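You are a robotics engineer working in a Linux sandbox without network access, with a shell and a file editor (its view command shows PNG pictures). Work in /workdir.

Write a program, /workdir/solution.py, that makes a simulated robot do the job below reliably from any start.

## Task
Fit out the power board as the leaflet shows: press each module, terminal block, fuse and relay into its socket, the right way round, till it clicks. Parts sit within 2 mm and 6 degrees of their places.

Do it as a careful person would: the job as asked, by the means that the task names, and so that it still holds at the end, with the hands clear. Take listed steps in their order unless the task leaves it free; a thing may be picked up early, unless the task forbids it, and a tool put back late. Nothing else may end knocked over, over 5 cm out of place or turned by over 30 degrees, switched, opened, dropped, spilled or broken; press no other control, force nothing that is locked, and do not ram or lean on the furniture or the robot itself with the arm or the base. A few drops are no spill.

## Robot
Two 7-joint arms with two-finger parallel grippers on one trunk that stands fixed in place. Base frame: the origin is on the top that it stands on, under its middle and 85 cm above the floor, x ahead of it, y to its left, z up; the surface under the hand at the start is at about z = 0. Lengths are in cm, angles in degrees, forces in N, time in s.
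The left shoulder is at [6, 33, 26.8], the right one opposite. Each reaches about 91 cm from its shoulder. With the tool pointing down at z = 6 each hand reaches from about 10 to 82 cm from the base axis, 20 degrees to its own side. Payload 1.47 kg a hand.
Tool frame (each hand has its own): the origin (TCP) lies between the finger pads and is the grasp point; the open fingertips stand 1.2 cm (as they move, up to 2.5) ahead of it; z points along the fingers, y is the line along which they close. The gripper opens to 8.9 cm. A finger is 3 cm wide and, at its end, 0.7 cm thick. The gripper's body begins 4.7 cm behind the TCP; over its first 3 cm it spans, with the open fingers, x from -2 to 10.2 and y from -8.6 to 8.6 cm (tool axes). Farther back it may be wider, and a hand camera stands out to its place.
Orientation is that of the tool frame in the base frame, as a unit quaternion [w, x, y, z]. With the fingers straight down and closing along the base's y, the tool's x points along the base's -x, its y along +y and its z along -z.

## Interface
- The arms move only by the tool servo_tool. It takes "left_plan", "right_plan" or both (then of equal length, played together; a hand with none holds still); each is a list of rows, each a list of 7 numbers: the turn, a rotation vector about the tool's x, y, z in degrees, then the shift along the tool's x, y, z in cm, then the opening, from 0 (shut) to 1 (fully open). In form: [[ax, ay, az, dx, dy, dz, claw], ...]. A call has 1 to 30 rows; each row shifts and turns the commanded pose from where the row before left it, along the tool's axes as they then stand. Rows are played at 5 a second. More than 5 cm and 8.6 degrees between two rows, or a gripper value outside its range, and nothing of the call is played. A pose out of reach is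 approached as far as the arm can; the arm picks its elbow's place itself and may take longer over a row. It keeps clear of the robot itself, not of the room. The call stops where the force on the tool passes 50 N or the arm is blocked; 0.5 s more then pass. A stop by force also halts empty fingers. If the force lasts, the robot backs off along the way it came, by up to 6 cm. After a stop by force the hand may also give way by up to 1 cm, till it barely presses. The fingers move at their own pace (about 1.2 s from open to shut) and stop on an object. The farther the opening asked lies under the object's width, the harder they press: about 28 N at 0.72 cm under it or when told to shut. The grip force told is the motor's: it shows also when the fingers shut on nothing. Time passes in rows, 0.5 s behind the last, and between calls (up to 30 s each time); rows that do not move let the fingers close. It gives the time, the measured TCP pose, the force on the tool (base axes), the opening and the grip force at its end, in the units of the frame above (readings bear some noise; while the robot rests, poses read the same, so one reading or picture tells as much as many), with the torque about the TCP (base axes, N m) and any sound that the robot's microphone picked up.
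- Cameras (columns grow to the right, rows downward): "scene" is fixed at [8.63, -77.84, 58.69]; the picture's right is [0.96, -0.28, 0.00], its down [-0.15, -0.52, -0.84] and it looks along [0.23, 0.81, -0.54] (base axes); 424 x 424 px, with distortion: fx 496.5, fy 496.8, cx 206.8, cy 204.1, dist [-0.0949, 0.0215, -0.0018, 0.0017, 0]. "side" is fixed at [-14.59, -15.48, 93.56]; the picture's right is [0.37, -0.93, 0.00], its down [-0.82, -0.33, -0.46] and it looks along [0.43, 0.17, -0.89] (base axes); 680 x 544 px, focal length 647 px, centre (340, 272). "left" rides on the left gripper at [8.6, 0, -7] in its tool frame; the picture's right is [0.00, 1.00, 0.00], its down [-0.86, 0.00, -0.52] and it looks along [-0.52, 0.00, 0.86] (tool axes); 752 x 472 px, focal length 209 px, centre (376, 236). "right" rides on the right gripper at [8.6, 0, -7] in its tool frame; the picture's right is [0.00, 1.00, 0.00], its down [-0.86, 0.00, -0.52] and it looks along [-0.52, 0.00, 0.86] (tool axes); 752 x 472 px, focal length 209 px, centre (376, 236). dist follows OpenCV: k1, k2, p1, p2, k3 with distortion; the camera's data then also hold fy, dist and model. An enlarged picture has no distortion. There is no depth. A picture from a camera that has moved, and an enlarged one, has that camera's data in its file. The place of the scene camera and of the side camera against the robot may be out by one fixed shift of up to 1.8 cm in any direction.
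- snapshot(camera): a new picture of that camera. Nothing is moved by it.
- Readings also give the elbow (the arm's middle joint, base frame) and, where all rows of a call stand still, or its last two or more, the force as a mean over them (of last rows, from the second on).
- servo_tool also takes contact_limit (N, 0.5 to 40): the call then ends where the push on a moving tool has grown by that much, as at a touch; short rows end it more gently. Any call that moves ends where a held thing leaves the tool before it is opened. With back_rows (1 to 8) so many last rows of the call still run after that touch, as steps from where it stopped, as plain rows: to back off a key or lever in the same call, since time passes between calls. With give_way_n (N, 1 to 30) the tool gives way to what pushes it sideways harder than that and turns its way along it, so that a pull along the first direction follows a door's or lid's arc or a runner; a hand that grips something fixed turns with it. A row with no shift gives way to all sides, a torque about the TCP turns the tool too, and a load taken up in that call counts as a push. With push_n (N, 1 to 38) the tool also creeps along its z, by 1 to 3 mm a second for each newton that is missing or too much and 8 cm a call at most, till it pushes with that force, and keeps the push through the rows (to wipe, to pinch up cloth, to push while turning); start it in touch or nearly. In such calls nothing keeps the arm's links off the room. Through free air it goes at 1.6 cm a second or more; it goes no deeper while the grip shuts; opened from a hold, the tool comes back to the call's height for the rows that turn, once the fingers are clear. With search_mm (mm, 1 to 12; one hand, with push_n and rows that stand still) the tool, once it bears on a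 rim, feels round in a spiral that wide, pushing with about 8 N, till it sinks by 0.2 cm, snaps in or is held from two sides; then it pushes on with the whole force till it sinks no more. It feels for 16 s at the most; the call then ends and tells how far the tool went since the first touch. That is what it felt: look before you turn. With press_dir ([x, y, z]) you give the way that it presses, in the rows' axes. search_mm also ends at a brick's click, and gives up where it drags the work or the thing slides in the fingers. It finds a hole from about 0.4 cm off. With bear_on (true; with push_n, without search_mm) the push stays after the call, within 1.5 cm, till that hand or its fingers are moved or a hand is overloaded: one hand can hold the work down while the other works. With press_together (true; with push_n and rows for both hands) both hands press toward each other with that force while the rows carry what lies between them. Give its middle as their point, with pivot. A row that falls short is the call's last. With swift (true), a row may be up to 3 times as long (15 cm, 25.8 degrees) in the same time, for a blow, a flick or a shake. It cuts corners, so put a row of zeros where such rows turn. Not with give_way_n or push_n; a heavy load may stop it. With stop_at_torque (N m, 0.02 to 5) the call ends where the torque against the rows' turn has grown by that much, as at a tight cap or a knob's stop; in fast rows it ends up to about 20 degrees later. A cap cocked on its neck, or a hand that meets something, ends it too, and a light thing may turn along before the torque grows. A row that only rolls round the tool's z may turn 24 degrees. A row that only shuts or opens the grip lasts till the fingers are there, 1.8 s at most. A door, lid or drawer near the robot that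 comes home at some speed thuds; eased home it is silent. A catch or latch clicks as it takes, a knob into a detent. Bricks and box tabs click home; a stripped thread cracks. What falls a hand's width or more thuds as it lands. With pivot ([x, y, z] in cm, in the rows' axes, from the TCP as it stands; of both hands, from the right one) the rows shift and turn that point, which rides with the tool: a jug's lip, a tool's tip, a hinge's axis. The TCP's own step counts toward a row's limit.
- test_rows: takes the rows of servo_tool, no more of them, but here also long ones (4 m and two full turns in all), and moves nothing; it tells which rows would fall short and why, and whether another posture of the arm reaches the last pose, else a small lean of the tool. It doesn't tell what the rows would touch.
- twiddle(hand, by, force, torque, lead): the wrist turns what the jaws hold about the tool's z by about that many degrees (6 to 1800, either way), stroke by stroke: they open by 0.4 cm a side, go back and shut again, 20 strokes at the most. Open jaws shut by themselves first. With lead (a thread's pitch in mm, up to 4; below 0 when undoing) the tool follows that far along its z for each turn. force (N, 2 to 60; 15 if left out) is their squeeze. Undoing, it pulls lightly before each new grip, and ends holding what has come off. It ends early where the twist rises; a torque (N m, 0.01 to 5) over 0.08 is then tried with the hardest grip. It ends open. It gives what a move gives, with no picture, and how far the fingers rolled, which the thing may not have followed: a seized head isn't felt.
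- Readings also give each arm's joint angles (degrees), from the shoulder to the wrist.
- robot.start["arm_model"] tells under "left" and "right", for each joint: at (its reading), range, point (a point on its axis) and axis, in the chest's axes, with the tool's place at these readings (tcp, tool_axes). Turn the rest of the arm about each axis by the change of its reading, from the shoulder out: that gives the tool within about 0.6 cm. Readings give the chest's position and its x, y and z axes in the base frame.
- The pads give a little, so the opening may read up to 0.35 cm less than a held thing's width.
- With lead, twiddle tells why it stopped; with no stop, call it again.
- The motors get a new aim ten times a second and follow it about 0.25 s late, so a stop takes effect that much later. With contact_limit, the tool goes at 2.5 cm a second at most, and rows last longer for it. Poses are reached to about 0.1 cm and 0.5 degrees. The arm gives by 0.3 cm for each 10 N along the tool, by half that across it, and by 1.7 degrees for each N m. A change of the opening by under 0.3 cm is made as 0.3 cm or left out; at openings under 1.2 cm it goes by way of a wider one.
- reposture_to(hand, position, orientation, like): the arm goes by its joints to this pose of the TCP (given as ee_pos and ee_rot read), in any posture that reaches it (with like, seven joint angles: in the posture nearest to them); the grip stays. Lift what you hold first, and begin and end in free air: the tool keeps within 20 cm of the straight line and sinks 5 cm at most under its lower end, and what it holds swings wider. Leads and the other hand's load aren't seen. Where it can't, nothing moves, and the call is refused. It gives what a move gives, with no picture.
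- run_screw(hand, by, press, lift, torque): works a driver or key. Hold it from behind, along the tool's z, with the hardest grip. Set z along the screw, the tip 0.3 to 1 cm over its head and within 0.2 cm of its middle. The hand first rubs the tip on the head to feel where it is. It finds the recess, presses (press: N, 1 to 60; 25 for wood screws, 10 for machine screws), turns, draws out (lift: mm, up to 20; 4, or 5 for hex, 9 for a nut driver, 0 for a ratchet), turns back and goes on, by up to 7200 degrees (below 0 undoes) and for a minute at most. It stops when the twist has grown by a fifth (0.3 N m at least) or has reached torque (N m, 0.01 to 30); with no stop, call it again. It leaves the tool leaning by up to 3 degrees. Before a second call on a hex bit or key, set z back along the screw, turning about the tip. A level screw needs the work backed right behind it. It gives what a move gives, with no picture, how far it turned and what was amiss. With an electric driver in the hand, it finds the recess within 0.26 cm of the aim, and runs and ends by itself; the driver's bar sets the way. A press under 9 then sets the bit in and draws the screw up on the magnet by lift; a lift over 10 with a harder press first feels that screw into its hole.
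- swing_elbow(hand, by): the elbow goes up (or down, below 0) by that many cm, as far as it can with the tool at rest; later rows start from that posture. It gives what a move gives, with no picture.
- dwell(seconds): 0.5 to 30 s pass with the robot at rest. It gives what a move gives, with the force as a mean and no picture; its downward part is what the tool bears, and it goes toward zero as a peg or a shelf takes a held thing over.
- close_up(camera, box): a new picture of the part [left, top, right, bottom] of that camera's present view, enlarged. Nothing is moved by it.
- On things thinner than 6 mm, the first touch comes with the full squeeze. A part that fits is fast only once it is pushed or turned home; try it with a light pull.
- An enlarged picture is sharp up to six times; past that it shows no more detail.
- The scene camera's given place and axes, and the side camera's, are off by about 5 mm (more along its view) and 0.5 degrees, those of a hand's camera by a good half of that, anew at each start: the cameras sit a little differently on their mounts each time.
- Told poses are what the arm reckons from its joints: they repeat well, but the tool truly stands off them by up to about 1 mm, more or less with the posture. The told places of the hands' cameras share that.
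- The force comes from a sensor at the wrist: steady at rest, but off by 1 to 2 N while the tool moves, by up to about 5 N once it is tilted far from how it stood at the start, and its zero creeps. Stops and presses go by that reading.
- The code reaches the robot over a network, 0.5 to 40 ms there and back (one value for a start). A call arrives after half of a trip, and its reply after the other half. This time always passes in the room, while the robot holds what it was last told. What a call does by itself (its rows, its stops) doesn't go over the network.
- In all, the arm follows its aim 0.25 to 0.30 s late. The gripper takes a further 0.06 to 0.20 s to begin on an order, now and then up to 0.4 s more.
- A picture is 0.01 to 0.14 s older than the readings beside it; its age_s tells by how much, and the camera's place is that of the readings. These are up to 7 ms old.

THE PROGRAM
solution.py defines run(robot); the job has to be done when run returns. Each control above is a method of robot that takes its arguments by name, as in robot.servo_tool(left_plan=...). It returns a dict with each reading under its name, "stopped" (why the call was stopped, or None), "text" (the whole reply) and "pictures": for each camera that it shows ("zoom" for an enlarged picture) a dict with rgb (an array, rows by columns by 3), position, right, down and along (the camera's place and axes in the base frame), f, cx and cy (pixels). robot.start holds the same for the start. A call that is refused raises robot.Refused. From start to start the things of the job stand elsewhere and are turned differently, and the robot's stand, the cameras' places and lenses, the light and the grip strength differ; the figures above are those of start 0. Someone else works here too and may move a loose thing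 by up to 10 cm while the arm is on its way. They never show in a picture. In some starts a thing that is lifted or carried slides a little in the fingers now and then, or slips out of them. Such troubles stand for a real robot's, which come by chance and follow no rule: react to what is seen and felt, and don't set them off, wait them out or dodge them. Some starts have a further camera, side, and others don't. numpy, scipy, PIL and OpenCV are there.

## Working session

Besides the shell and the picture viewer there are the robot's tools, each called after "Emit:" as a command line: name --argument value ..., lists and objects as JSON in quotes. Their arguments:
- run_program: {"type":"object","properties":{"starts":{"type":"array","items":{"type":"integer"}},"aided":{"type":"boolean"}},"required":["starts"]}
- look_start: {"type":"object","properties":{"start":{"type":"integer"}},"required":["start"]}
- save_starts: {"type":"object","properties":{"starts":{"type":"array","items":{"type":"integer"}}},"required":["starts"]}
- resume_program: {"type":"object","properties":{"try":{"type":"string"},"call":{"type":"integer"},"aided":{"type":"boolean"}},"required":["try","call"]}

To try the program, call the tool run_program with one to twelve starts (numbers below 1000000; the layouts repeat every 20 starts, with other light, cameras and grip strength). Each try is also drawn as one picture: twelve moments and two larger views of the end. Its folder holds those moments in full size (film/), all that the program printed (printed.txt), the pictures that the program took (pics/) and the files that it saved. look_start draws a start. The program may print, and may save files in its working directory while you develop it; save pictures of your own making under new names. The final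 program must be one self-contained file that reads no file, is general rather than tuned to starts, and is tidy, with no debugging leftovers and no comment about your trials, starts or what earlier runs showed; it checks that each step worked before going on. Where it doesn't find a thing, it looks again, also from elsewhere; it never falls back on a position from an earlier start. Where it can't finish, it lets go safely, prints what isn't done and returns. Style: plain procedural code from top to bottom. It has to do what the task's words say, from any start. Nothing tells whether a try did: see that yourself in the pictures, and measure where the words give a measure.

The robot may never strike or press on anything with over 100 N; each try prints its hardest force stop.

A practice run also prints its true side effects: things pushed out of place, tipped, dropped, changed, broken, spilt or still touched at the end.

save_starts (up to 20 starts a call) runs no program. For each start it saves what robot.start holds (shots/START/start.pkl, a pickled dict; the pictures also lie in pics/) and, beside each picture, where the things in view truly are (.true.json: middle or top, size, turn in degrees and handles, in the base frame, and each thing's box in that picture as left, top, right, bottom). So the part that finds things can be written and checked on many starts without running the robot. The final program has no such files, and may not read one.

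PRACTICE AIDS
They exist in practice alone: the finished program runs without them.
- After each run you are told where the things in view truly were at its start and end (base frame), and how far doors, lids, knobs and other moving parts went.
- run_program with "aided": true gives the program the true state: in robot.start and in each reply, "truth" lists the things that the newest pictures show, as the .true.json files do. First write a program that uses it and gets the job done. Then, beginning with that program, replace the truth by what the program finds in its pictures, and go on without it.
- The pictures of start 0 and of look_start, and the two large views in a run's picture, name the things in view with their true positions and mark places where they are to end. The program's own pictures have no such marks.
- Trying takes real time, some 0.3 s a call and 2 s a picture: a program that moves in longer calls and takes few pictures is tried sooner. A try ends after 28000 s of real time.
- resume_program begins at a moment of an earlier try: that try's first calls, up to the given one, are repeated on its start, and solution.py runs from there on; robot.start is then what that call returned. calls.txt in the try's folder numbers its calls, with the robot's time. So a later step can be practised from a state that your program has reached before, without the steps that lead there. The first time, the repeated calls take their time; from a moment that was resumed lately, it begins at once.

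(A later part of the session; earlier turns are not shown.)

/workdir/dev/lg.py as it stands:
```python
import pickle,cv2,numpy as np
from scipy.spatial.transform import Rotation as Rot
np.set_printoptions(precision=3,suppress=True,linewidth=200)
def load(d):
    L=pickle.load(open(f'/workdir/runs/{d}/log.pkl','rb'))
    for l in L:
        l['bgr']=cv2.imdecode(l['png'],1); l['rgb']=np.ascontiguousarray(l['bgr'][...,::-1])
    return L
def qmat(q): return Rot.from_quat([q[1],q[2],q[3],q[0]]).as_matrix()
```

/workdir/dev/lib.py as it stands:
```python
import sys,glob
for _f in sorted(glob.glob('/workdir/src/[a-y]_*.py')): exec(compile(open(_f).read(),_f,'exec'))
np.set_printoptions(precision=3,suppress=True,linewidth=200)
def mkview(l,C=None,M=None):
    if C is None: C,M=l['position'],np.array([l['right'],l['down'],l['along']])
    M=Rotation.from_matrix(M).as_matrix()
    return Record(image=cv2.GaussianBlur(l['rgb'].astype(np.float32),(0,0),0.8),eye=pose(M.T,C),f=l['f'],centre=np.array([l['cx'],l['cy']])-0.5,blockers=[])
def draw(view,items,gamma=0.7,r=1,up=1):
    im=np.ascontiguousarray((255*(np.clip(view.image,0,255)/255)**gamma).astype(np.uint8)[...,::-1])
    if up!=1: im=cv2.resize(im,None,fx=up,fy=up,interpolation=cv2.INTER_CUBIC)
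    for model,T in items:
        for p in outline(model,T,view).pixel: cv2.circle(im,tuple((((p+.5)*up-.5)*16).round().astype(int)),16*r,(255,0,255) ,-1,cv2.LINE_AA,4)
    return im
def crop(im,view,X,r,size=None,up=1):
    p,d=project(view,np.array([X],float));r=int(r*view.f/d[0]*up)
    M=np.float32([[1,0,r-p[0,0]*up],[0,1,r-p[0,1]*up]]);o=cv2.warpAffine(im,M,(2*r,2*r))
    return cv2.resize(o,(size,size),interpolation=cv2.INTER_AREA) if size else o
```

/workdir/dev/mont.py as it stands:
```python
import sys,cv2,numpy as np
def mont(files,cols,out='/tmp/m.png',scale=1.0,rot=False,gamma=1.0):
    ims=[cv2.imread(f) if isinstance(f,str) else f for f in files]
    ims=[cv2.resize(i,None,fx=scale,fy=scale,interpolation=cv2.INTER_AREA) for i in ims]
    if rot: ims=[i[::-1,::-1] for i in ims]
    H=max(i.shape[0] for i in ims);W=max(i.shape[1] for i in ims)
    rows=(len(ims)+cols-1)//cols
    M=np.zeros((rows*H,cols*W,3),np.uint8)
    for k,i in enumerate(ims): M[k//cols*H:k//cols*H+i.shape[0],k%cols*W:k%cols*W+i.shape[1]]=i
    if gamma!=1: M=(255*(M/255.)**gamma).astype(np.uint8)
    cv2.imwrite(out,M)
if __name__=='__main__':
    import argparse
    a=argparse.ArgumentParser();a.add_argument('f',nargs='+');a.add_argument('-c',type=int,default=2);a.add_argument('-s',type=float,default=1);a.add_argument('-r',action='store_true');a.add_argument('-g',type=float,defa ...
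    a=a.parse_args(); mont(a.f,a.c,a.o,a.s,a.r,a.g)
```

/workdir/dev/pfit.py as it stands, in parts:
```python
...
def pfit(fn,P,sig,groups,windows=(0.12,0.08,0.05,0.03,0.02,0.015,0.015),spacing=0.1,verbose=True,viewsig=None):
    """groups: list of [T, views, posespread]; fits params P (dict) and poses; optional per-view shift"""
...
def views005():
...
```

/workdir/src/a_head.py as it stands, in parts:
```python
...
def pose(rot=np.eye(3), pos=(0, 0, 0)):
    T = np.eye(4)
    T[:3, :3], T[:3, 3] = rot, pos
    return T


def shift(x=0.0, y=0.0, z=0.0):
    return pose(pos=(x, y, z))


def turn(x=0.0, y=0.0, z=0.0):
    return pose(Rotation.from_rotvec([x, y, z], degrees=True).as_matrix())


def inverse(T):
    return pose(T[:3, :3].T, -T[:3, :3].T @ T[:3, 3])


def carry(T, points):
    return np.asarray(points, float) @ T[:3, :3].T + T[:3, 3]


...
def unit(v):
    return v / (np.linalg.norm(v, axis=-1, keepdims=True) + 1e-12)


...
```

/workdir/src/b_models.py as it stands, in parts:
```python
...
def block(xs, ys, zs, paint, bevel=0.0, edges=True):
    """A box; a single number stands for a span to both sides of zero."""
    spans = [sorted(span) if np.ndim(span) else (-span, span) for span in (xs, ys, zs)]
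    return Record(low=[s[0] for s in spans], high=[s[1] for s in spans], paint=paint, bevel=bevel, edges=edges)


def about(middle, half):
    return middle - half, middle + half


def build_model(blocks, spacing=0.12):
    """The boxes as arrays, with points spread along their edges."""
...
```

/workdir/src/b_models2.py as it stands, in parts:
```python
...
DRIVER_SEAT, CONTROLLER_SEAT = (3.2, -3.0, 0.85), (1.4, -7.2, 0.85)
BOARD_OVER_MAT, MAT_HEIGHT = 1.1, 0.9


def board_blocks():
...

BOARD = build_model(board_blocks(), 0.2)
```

```bash
cd /workdir/dev; cat > fp.py <<'E'
from he import *
import sys
HE=pickle.load(open('he006.pkl','rb'))
def views006(run):
    L=load(run);V=[]
    for l in L:
        v=mkview(l);off,c=HE[run,l['hand']];v.eye[:3,3]-=off;v.eye=v.eye@c;V.append(v)
    return L,V
L5,V5=views005()
for l,v in zip(L5[36:],V5[36:]):
    w=mkview(l);off,c=HE['006_start2',l['hand']];w.eye[:3,3]-=off;v.eye=w.eye@c
La,Va=views006('006_start2');Lb,Vb=views006('006_start22')
def tip(w): return np.sqrt(5.5**2-(w/2-.9)**2)-2.97
def fingers(w): return build_model([block(1.6,(s*w/2,s*(w/2+.7)),(-3,tip(w)),'black') for s in(1,-1)])
def tool(l,h): return pose(qmat(l['state'][h+'_ee_rot']),l['state'][h+'_ee_pos'])
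def inhand(L,V,i0,T0,skip=()):
    """views in the tool frame of the holder"""
    out=[]
    for i in range(i0,i0+7):
        if i-i0 in skip: continue
        h=L[i]['holder'];v=V[i];v.eye=inverse(tool(L[i],h))@v.eye;v.blockers=[(fingers(L[i]['state'][h+'_opening']),np.eye(4))];out.append(v)
    return [T0,out,[.2,.2,.2,4,4,4]]
S=[.2,.2,.2,1,1,3]
def term(n):
    def fn(p):
        B=[block(p.x,p.y,(0,p.h),'green',.05),block(about(p.po,p.px),p.py,(-p.p1,0),'green'),block(about(p.po,p.px-p.c),p.py-p.c,(-p.p2,-p.p1),'green')]
        for k in range(n):
            y=(k-(n-1)/2)*.508
            B+=[block((-p.x-.003,-p.x),about(y,p.oy),(p.o0,p.o1),'black'),block(about(p.sx,.17),about(y,.17),(p.h,p.h+.01),'metal',edges=False),block(about(p.sx,.035),about(y,.16),(p.h+.01,p.h+.015),'black')]
        return B
    return fn,dict(x=.75,y=.254*n+.06,h=1.2,po=0,px=.33,py=.254*n-.08,p1=.65,p2=.8,c=.1,oy=.17,o0=.3,o1=.75,sx=-.35)
def fuse(col):
    def fn(p):
        return [block(p.x,p.y,(0,p.h),col,.03),block(p.fx,p.fy,(p.h,p.top),col,.03)]+[block(.04,(s*p.b0,s*p.b1),(-.65,0),'metal') for s in(1,-1)]+[block(.08,about(s*p.q,.09),(p.top,p.top+.003),'metal') for s in(1,-1)]
    return fn,dict(x=.2,y=.91,h=1.0,fx=.255,fy=.955,top=1.2,b0=.2,b1=.725,q=.68)
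def relay():
    def fn(p):
        return [block(p.x,p.x,(0,p.h),'black',.1),block((p.s0,p.s1),p.sy,(p.h,p.h+.003),'white'),block((-p.x-.003,-p.x),p.sy,(p.z0,p.z1),'white'),
          block(about(.85,.04),p.w,(-p.l,0),'gold'),block(about(-.9,p.w),.04,(-p.l,0),'gold')]+[block(p.w,about(s*.9,.04),(-p.l,0),'gold') for s in(1,-1)]
    return fn,dict(x=1.4,h=2.5,s0=-1.28,s1=-.85,sy=1.2,z0=.15,z1=.6,w=.315,l=1.05)
def module(n,row,col,extra,P):
    def fn(p):
        B=[block((p.x0,p.x1),p.y,(p.z0,p.z1),col),block(p.yl,(p.y0,p.y1),(p.z1,p.z1+.004),'yellow')]
        for s,c in((1,'yellow'),(-1,'black')):
            B+=[block(p.sl,about(s*row,p.sw),(0,p.z0),c)]+[block(about((k-(n-1)/2)*.254,.032),about(s*row,.032),(-p.l,0),'gold') for k in range(n)]
        return B+extra(p)
    return fn,dict(z0=.25,z1=.41,yl=.127*n,sl=.127*n,sw=.125,l=.6,y0=row-.13,y1=row+.14,**P)
driver=module(8,.635,'purple',lambda p:[block(about(p.hx,p.ha),p.hb,(p.z1,p.hz),'metal'),block(about(p.kx,.15),.15,(p.z1,p.z1+.12),'metal',edges=False)],dict(x0=-1.2,x1=1.2,y=.8,hx=0.1,ha=.45,hb=.45,hz=1.4,kx=-.85))
ctrl=module(15,.762,'pcb blue',lambda p:[block((p.u0,p.u1),p.uy,(p.z1,p.uz),'metal',.05),block(about(p.ix,p.ia),p.ia,(p.z1,p.iz),'black')],dict(x0=-2.08,x1=2.08,y=.9,u0=1.35,u1=2.15,uy=.38,uz=.8,ix=-.3,ia=.35,iz=.52))
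FL=turn(y=180)
def H(z,yaw=0): return shift(z=z)@FL@turn(z=yaw)
w=sys.argv[1]
if w=='large': (fn,P),G=term(4),[[shift(23,-27.8,1.7)@turn(z=5),V5[40:44],S],inhand(La,Va,21,H(3.0)),inhand(Lb,Vb,21,H(3.0))]
if w=='small': (fn,P),G=term(2),[[shift(17.3,-27.1,.8)@turn(z=197),V5[36:40],S]]
if w=='driver': (fn,P),G=driver,[[shift(33.4,-33.4,1.5)@turn(z=-85),V5[44:48],S],inhand(La,Va,35,H(2.7)@shift(y=0.)@turn(x=15))]
if w=='ctrl': (fn,P),G=ctrl,[[shift(31.2,-27.8,1.5)@turn(z=-6),V5[48:52],S],inhand(Lb,Vb,42,H(2.68))]
if w=='red': (fn,P),G=fuse('red'),[[shift(23,4.8,1.9),V5[60:64],S],inhand(La,Va,49,H(3.0,90)),inhand(Lb,Vb,49,H(3.0,90))]
if w=='yellow': (fn,P),G=fuse('yellow'),[[shift(18.8,13.1,.22)@turn(z=-81)@turn(y=87)@shift(z=-.28),V5[64:68],[.2,.2,.2,3,3,3]]]
if w=='relay': (fn,P),G=relay(),[[shift(27.1,18.6,1.1)@turn(z=215),V5[52:56],S],[shift(30.7,2.7,2.0)@turn(z=33),V5[56:60],S],inhand(La,Va,56,H(3.8,180)),inhand(Lb,Vb,56,H(3.8,180))]
m=pfit(fn,P,{},G,windows=(.25,.2,.12,.08,.05,.03,.02,.015,.015),spacing=.06,viewsig=.02)
ims=[crop(draw(v,[(m,g[0])]),v,carry(g[0],(m.low.min(0)+m.high.max(0))/2),0.62*np.linalg.norm(m.high.max(0)-m.low.min(0)),220) for g in G[:3] for v in g[1]]
cv2.imwrite(f'/tmp/{w}.png',np.hstack((ims[:4]+ims[4:][::max(1,(len(ims)-4)//3)]+[ims[0]*0]*4)[:7]))
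E
for w in large small driver ctrl red yellow relay; do echo == $w; python3 fp.py $w; done; python3 mont.py -c 1 /tmp/{large,small,driver,ctrl,red,yellow,relay}.png
```

```text
== large
x=0.755 y=1.080 h=1.201 po=0.002 px=0.362 py=0.977 p1=0.692 p2=0.810 c=0.078 oy=0.171 o0=0.297 o1=0.803 sx=-0.298
median miss 0.0023765711726096116
[ 23.051 -27.844   1.727] [-0.266  0.129  4.989]
[0.142 0.004 2.938] [  -0.35  -179.899   -1.245]
[0.157 0.016 2.874] [   0.356 -179.84    -0.103]
== small
x=0.743 y=0.562 h=1.193? po=-0.005? px=0.346? py=0.456? p1=0.676? p2=0.800? c=0.100? oy=0.170? o0=0.300? o1=0.750? sx=-0.300
median miss 0.0023591376310916788
[ 17.355 -27.102   0.936] [  -0.618    0.018 -163.434]
== driver
z0=0.248 z1=0.414 yl=1.027 sl=1.018 sw=0.120 l=0.609 y0=0.501 y1=0.786 x0=-1.190 x1=1.182 y=0.785 hx=-0.004 ha=0.457 hb=0.452 hz=1.395? kx=-0.850?
median miss 0.004360432771009188
[ 33.449 -33.467   1.612] [ -0.302  -0.184 -84.668]
[-0.077  0.002  2.754] [ -0.176 179.157 -15.271]
== ctrl
z0=0.244 z1=0.404 yl=1.912 sl=1.897 sw=0.126 l=0.609 y0=0.626 y1=0.916 x0=-2.074 x1=2.067 y=0.907 u0=1.264 u1=2.150? uy=0.382 uz=0.785 ix=-0.300 ia=0.359 iz=0.521
median miss 0.004714807941380449
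[ 31.255 -27.823   1.637] [ 0.11   0.013 -5.935]
[0.077 0.027 2.587] [ -0.111 179.71   -1.452]
== red
x=0.195 y=0.921 h=1.055? fx=0.251 fy=0.944 top=1.242 b0=0.184 b1=0.741 q=0.680
median miss 0.003173866312272135
[22.984  4.782  1.966] [ 0.154  0.431 -0.193]
[ 0.044 -0.058  2.942] [-127.006 -126.468   -0.793]
[0.091 0.057 2.975] [-127.014 -127.382    0.159]
== yellow
x=0.183? y=0.906 h=0.989? fx=0.107? fy=0.892? top=1.144? b0=0.200? b1=0.725? q=0.785?
median miss 0.0024188734932247915
[18.782 13.31   0.338] [ 63.763  69.87  -63.211]
== relay
x=1.385 h=2.482 s0=-1.265 s1=-0.788 sy=1.214 z0=0.190? z1=0.666? w=0.330 l=1.106
median miss 0.0034072722455269003
[27.105 18.583  1.177] [   0.199    0.16  -145.232]
[30.691  2.683  2.087] [-0.237  0.383 33.24 ]
[ 0.157 -0.038  3.725] [-179.756    0.159    0.755]
[0.001 0.006 3.635] [179.978   0.056  -0.161]
```

View /tmp/m.png

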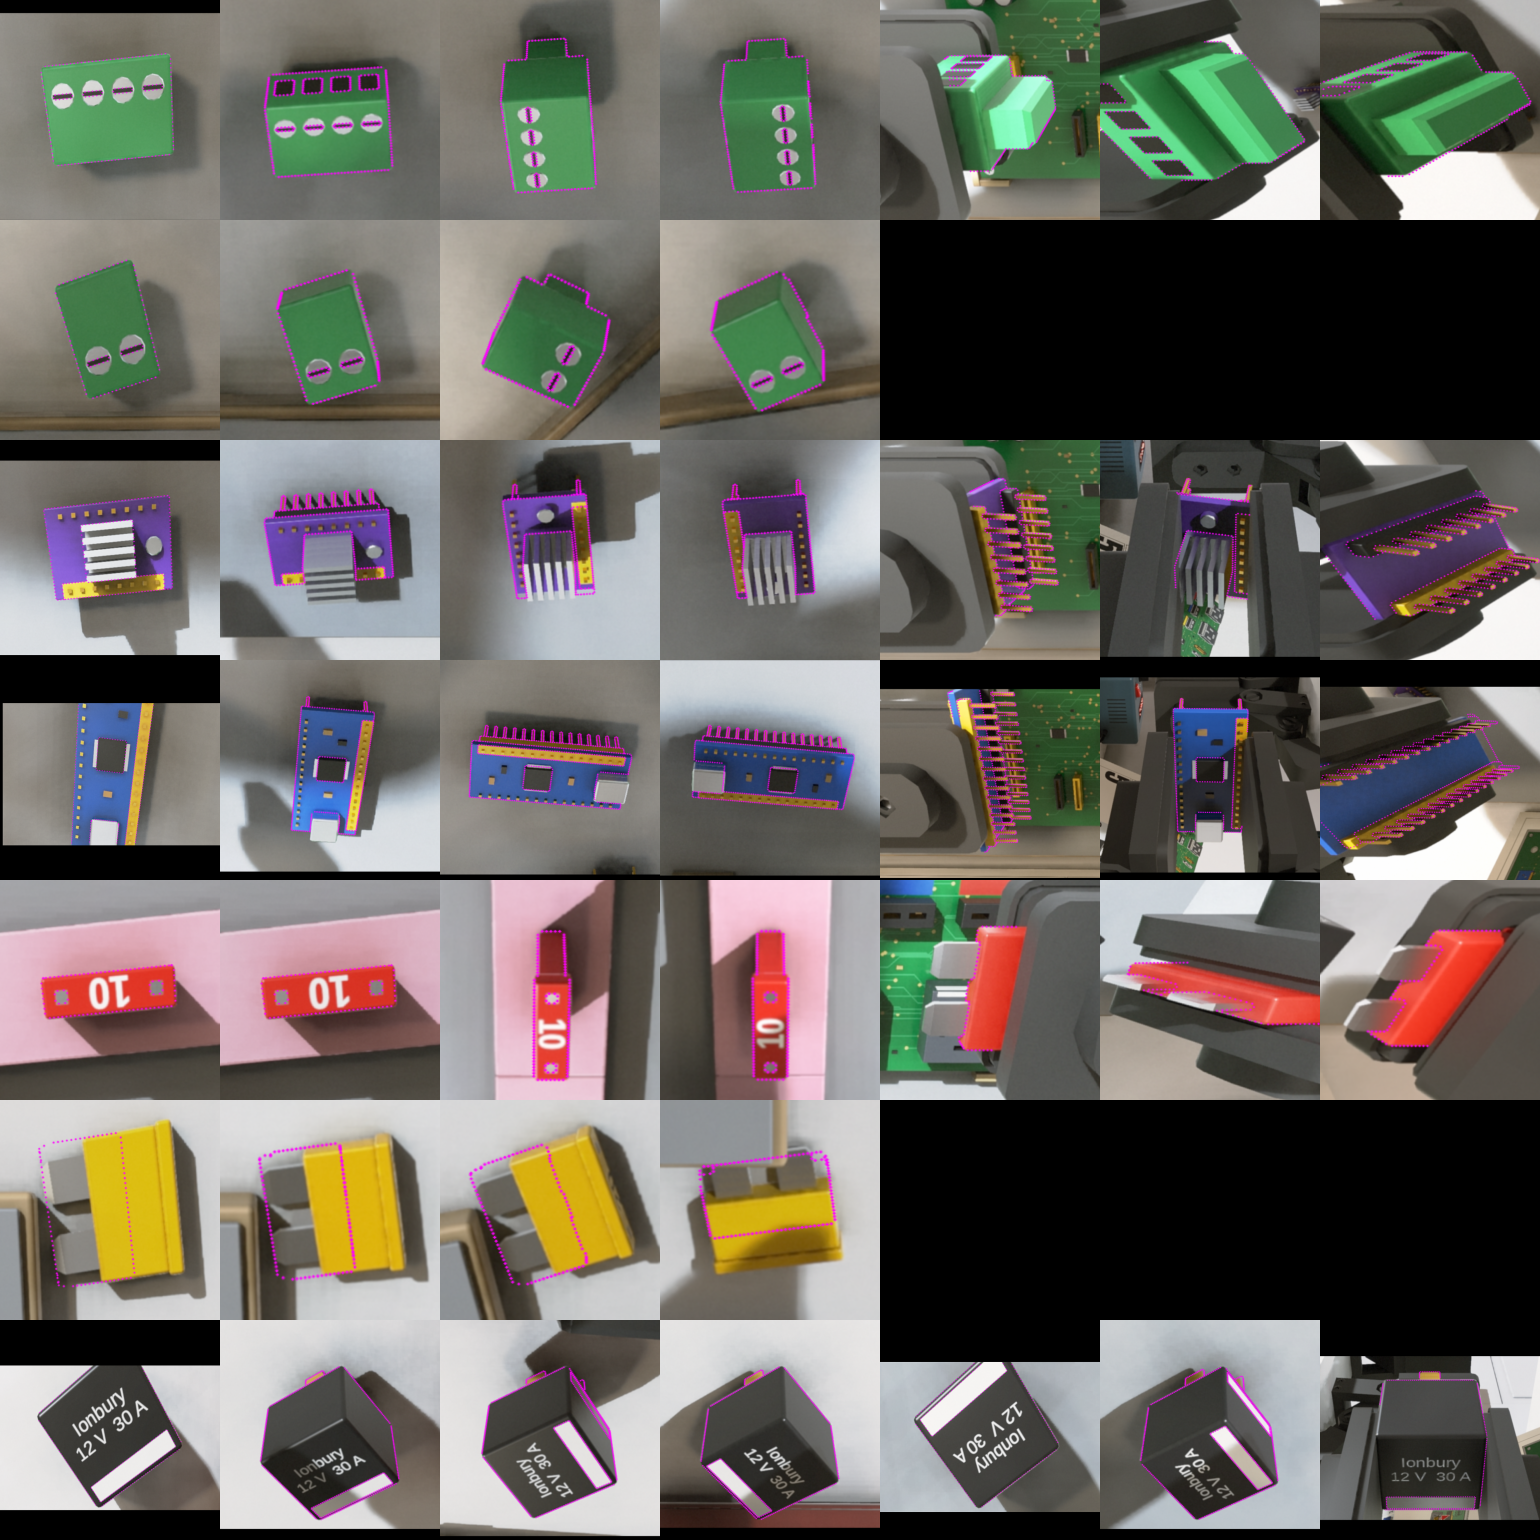

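```bash
cd /workdir
python3 - <<'E'
import re
s=open('/workdir/src/b_models2.py').read()
s=s.replace("BOARD_OVER_MAT, MAT_HEIGHT = 1.1, 0.9\n","")
s=s.replace('''BOARD = build_model(board_blocks(), 0.2)
''','''def pin_rows(count, row):
    blocks = []
    for y, paint in ((row, "yellow"), (-row, "black")):
        blocks.append(block(0.127 * count, about(y, 0.125), (0, 0.25), paint))
        blocks += [block(about(0.254 * (k - (count - 1) / 2), 0.032), about(y, 0.032), (-0.6, 0), "gold") for k in range(count)]
    return blocks


def controller_blocks():
    return [block(2.07, 0.905, (0.25, 0.41), "pcb blue"), block(1.91, (0.625, 0.906), (0.41, 0.414), "yellow"),
            block((1.265, 2.15), 0.38, (0.41, 0.79), "metal", 0.05),
            block(about(-0.3, 0.36), 0.36, (0.41, 0.525), "black")] + pin_rows(15, 0.762)


def driver_blocks():
    return [block(1.185, 0.785, (0.25, 0.41), "purple"), block(1.025, (0.5, 0.786), (0.41, 0.414), "yellow"),
            block(0.455, 0.45, (0.41, 1.4), "metal"),
            block(about(-0.85, 0.14), 0.14, (0.41, 0.53), "metal", edges=False)] + pin_rows(8, 0.635)


def terminal_blocks(poles):
    half = 0.254 * poles
    blocks = [block(0.75, half + 0.06, (0, 1.2), "green", 0.05), block(0.355, half - 0.045, (-0.69, 0), "green"),
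              block(0.275, half - 0.125, (-0.8, -0.69), "green")]
    for y in 0.508 * np.arange(poles) + 0.254 - half:
        blocks += [block((-0.753, -0.75), about(y, 0.17), (0.3, 0.8), "black"),
                   block(about(-0.3, 0.17), about(y, 0.17), (1.2, 1.21), "metal", edges=False),
                   block(about(-0.3, 0.035), about(y, 0.16), (1.21, 1.215), "black")]
    return blocks


def fuse_blocks(colour):
    blocks = [block(0.2, 0.915, (0, 1.04), colour, 0.03), block(0.253, 0.948, (1.04, 1.235), colour, 0.03),
              block(0.16, 0.28, (1.235, 1.238), "print", edges=False)]
    for side in (1, -1):
        blocks += [block(0.04, (side * 0.2, side * 0.73), (-0.65, 0), "metal"),
                   block(0.08, about(side * 0.68, 0.09), (1.235, 1.238), "metal")]
    return blocks


def relay_blocks():
    return [block(1.39, 1.39, (0, 2.49), "black", 0.1), block((-1.27, -0.79), 1.215, (2.49, 2.493), "white"),
            block((-1.393, -1.39), 1.215, (0.19, 0.67), "white"), block((-0.35, 0.65), 1.05, (2.49, 2.492), "print", edges=False),
            block(about(0.85, 0.04), 0.325, (-1.1, 0), "gold"), block(about(-0.9, 0.325), 0.04, (-1.1, 0), "gold"),
            block(0.325, about(0.9, 0.04), (-1.1, 0), "gold"), block(0.325, about(-0.9, 0.04), (-1.1, 0), "gold")]


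BOARD = build_model(board_blocks(), 0.2)


''')
open('/workdir/src/b_models2.py','w').write(s)
E
cd dev; python3 - <<'E'
from lib import *
import pickle
s=pickle.load(open('../shots/0/start.pkl','rb'))
for h in('left','right'):
    m=s['arm_model'][h];T=np.eye(4);print(h)
    for q,p,a in zip(m['at'],m['point'],m['axis']):
        p=np.array(p);a=unit(np.array(a));print(carry(T,p),T[:3,:3]@a)
        T=T@shift(*p)@turn(*(-q*a))@shift(*-p)
    print(carry(T,m['tcp']),T[:3,:3]@np.array(m['tool_axes']).T)
from mont import mont
mont([f'../shots/{i}/pics/000_{c}.png' for i,c in((6,'side'),(9,'side'),(14,'side'),(2,'side'))],2,gamma=.7)
E
```

```text
left
[ 6. 33.  0.] [ 0.  0. -1.]
[ 6. 33.  0.] [-0.  1.  0.]
[ 5.999 33.001 29.3  ] [-0. -0. -1.]
[11.253 33.003 29.305] [-0.  1.  0.]
[ 3.509 33.002 63.551] [ 0.  0. -1.]
[ 3.509 33.002 63.551] [ 0.  1. -0.]
[-4.089 33.002 73.242] [ 0. -0. -1.]
[-4.087 33.002 88.222] [[-1. -0. -0.]
 [ 0. -1.  0.]
 [-0.  0.  1.]]
right
[  6. -33.   0.] [0. 0. 1.]
[  6. -33.   0.] [-0.  1.  0.]
[  6.    -33.003  29.3  ] [0. 0. 1.]
[ 11.247 -32.998  29.3  ] [0. 1. 0.]
[  3.491 -32.999  63.547] [ 0. -0.  1.]
[  3.491 -32.999  63.547] [0. 1. 0.]
[ -4.11  -33.001  73.247] [ 0. -0.  1.]
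[ -4.11  -33.004  88.227] [[-1. -0.  0.]
 [ 0. -1. -0.]
 [ 0. -0.  1.]]
```

View /tmp/m.png

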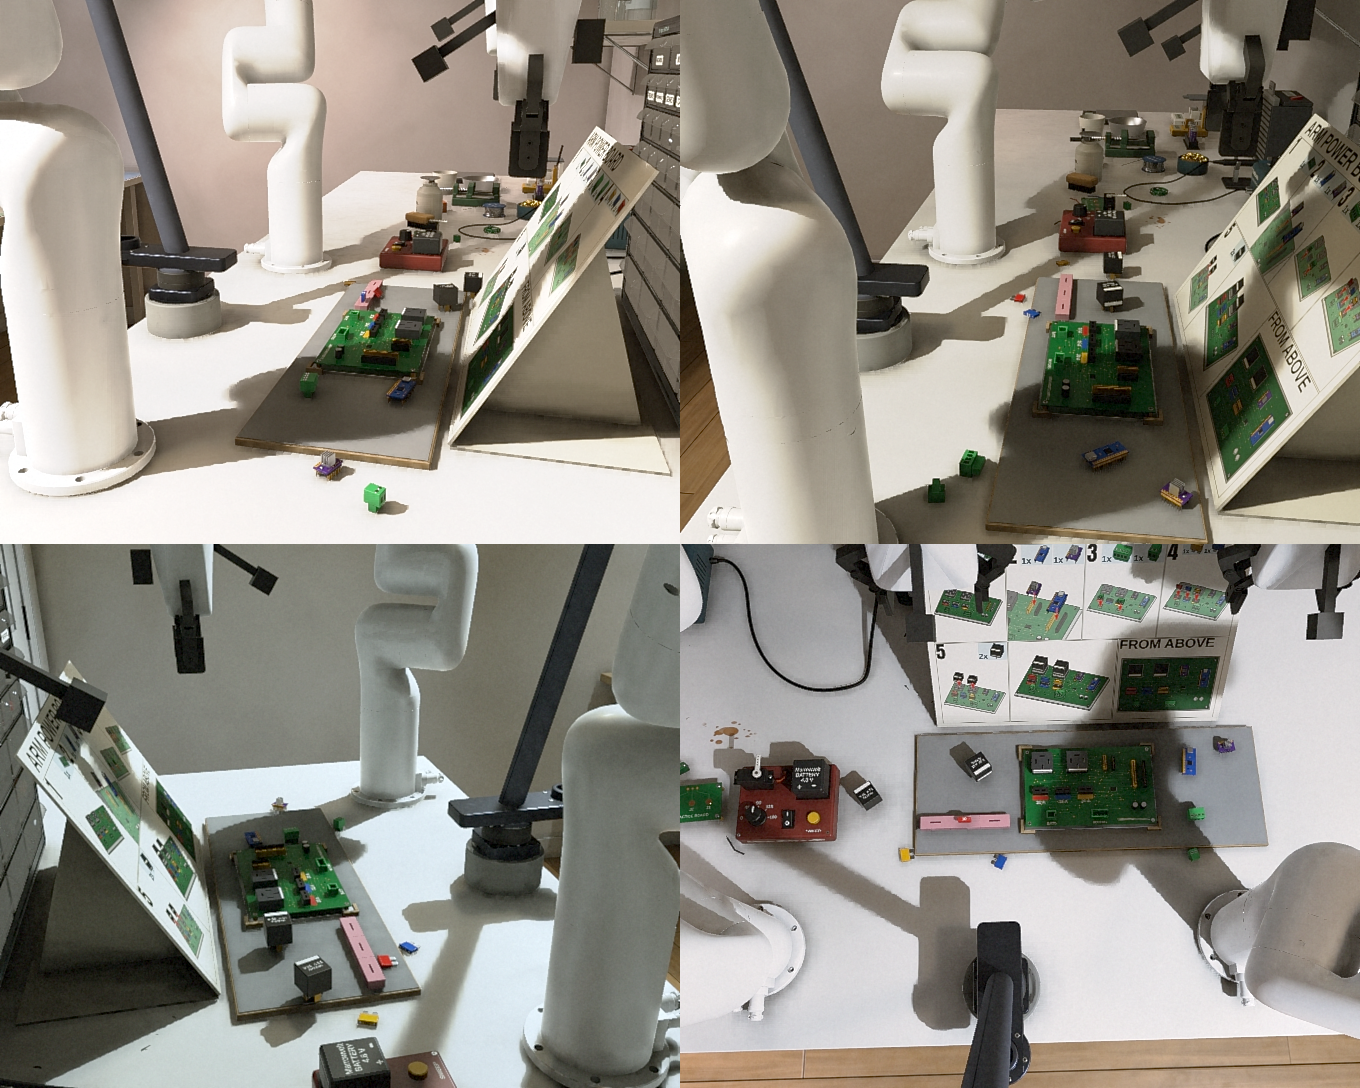

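```bash
cd /workdir; ls; ls src dev runs; wc -l src/* dev/*.py
```

```text
dev
pics
runs
shots
solution.py
src
start0
tr.py
dev:
ba.py
ba2.py
base.py
cams005.pkl
e1.py
e2.py
e3.py
e4.py
fb.py
fp.py
he.py
he006.pkl
lg.py
lib.py
mont.py
pfit.py

runs:
002_start3
003_start0
004_start2
005_start2
006_start2
006_start22

src:
a_head.py
b_models.py
b_models2.py
c_fit.py
   49 src/a_head.py
   50 src/b_models.py
   76 src/b_models2.py
  144 src/c_fit.py
   39 dev/ba.py
   49 dev/ba2.py
   59 dev/base.py
   15 dev/e1.py
   22 dev/e2.py
   21 dev/e3.py
   47 dev/e4.py
   24 dev/fb.py
   62 dev/fp.py
   21 dev/he.py
    9 dev/lg.py
   17 dev/lib.py
   15 dev/mont.py
   56 dev/pfit.py
  775 total
```

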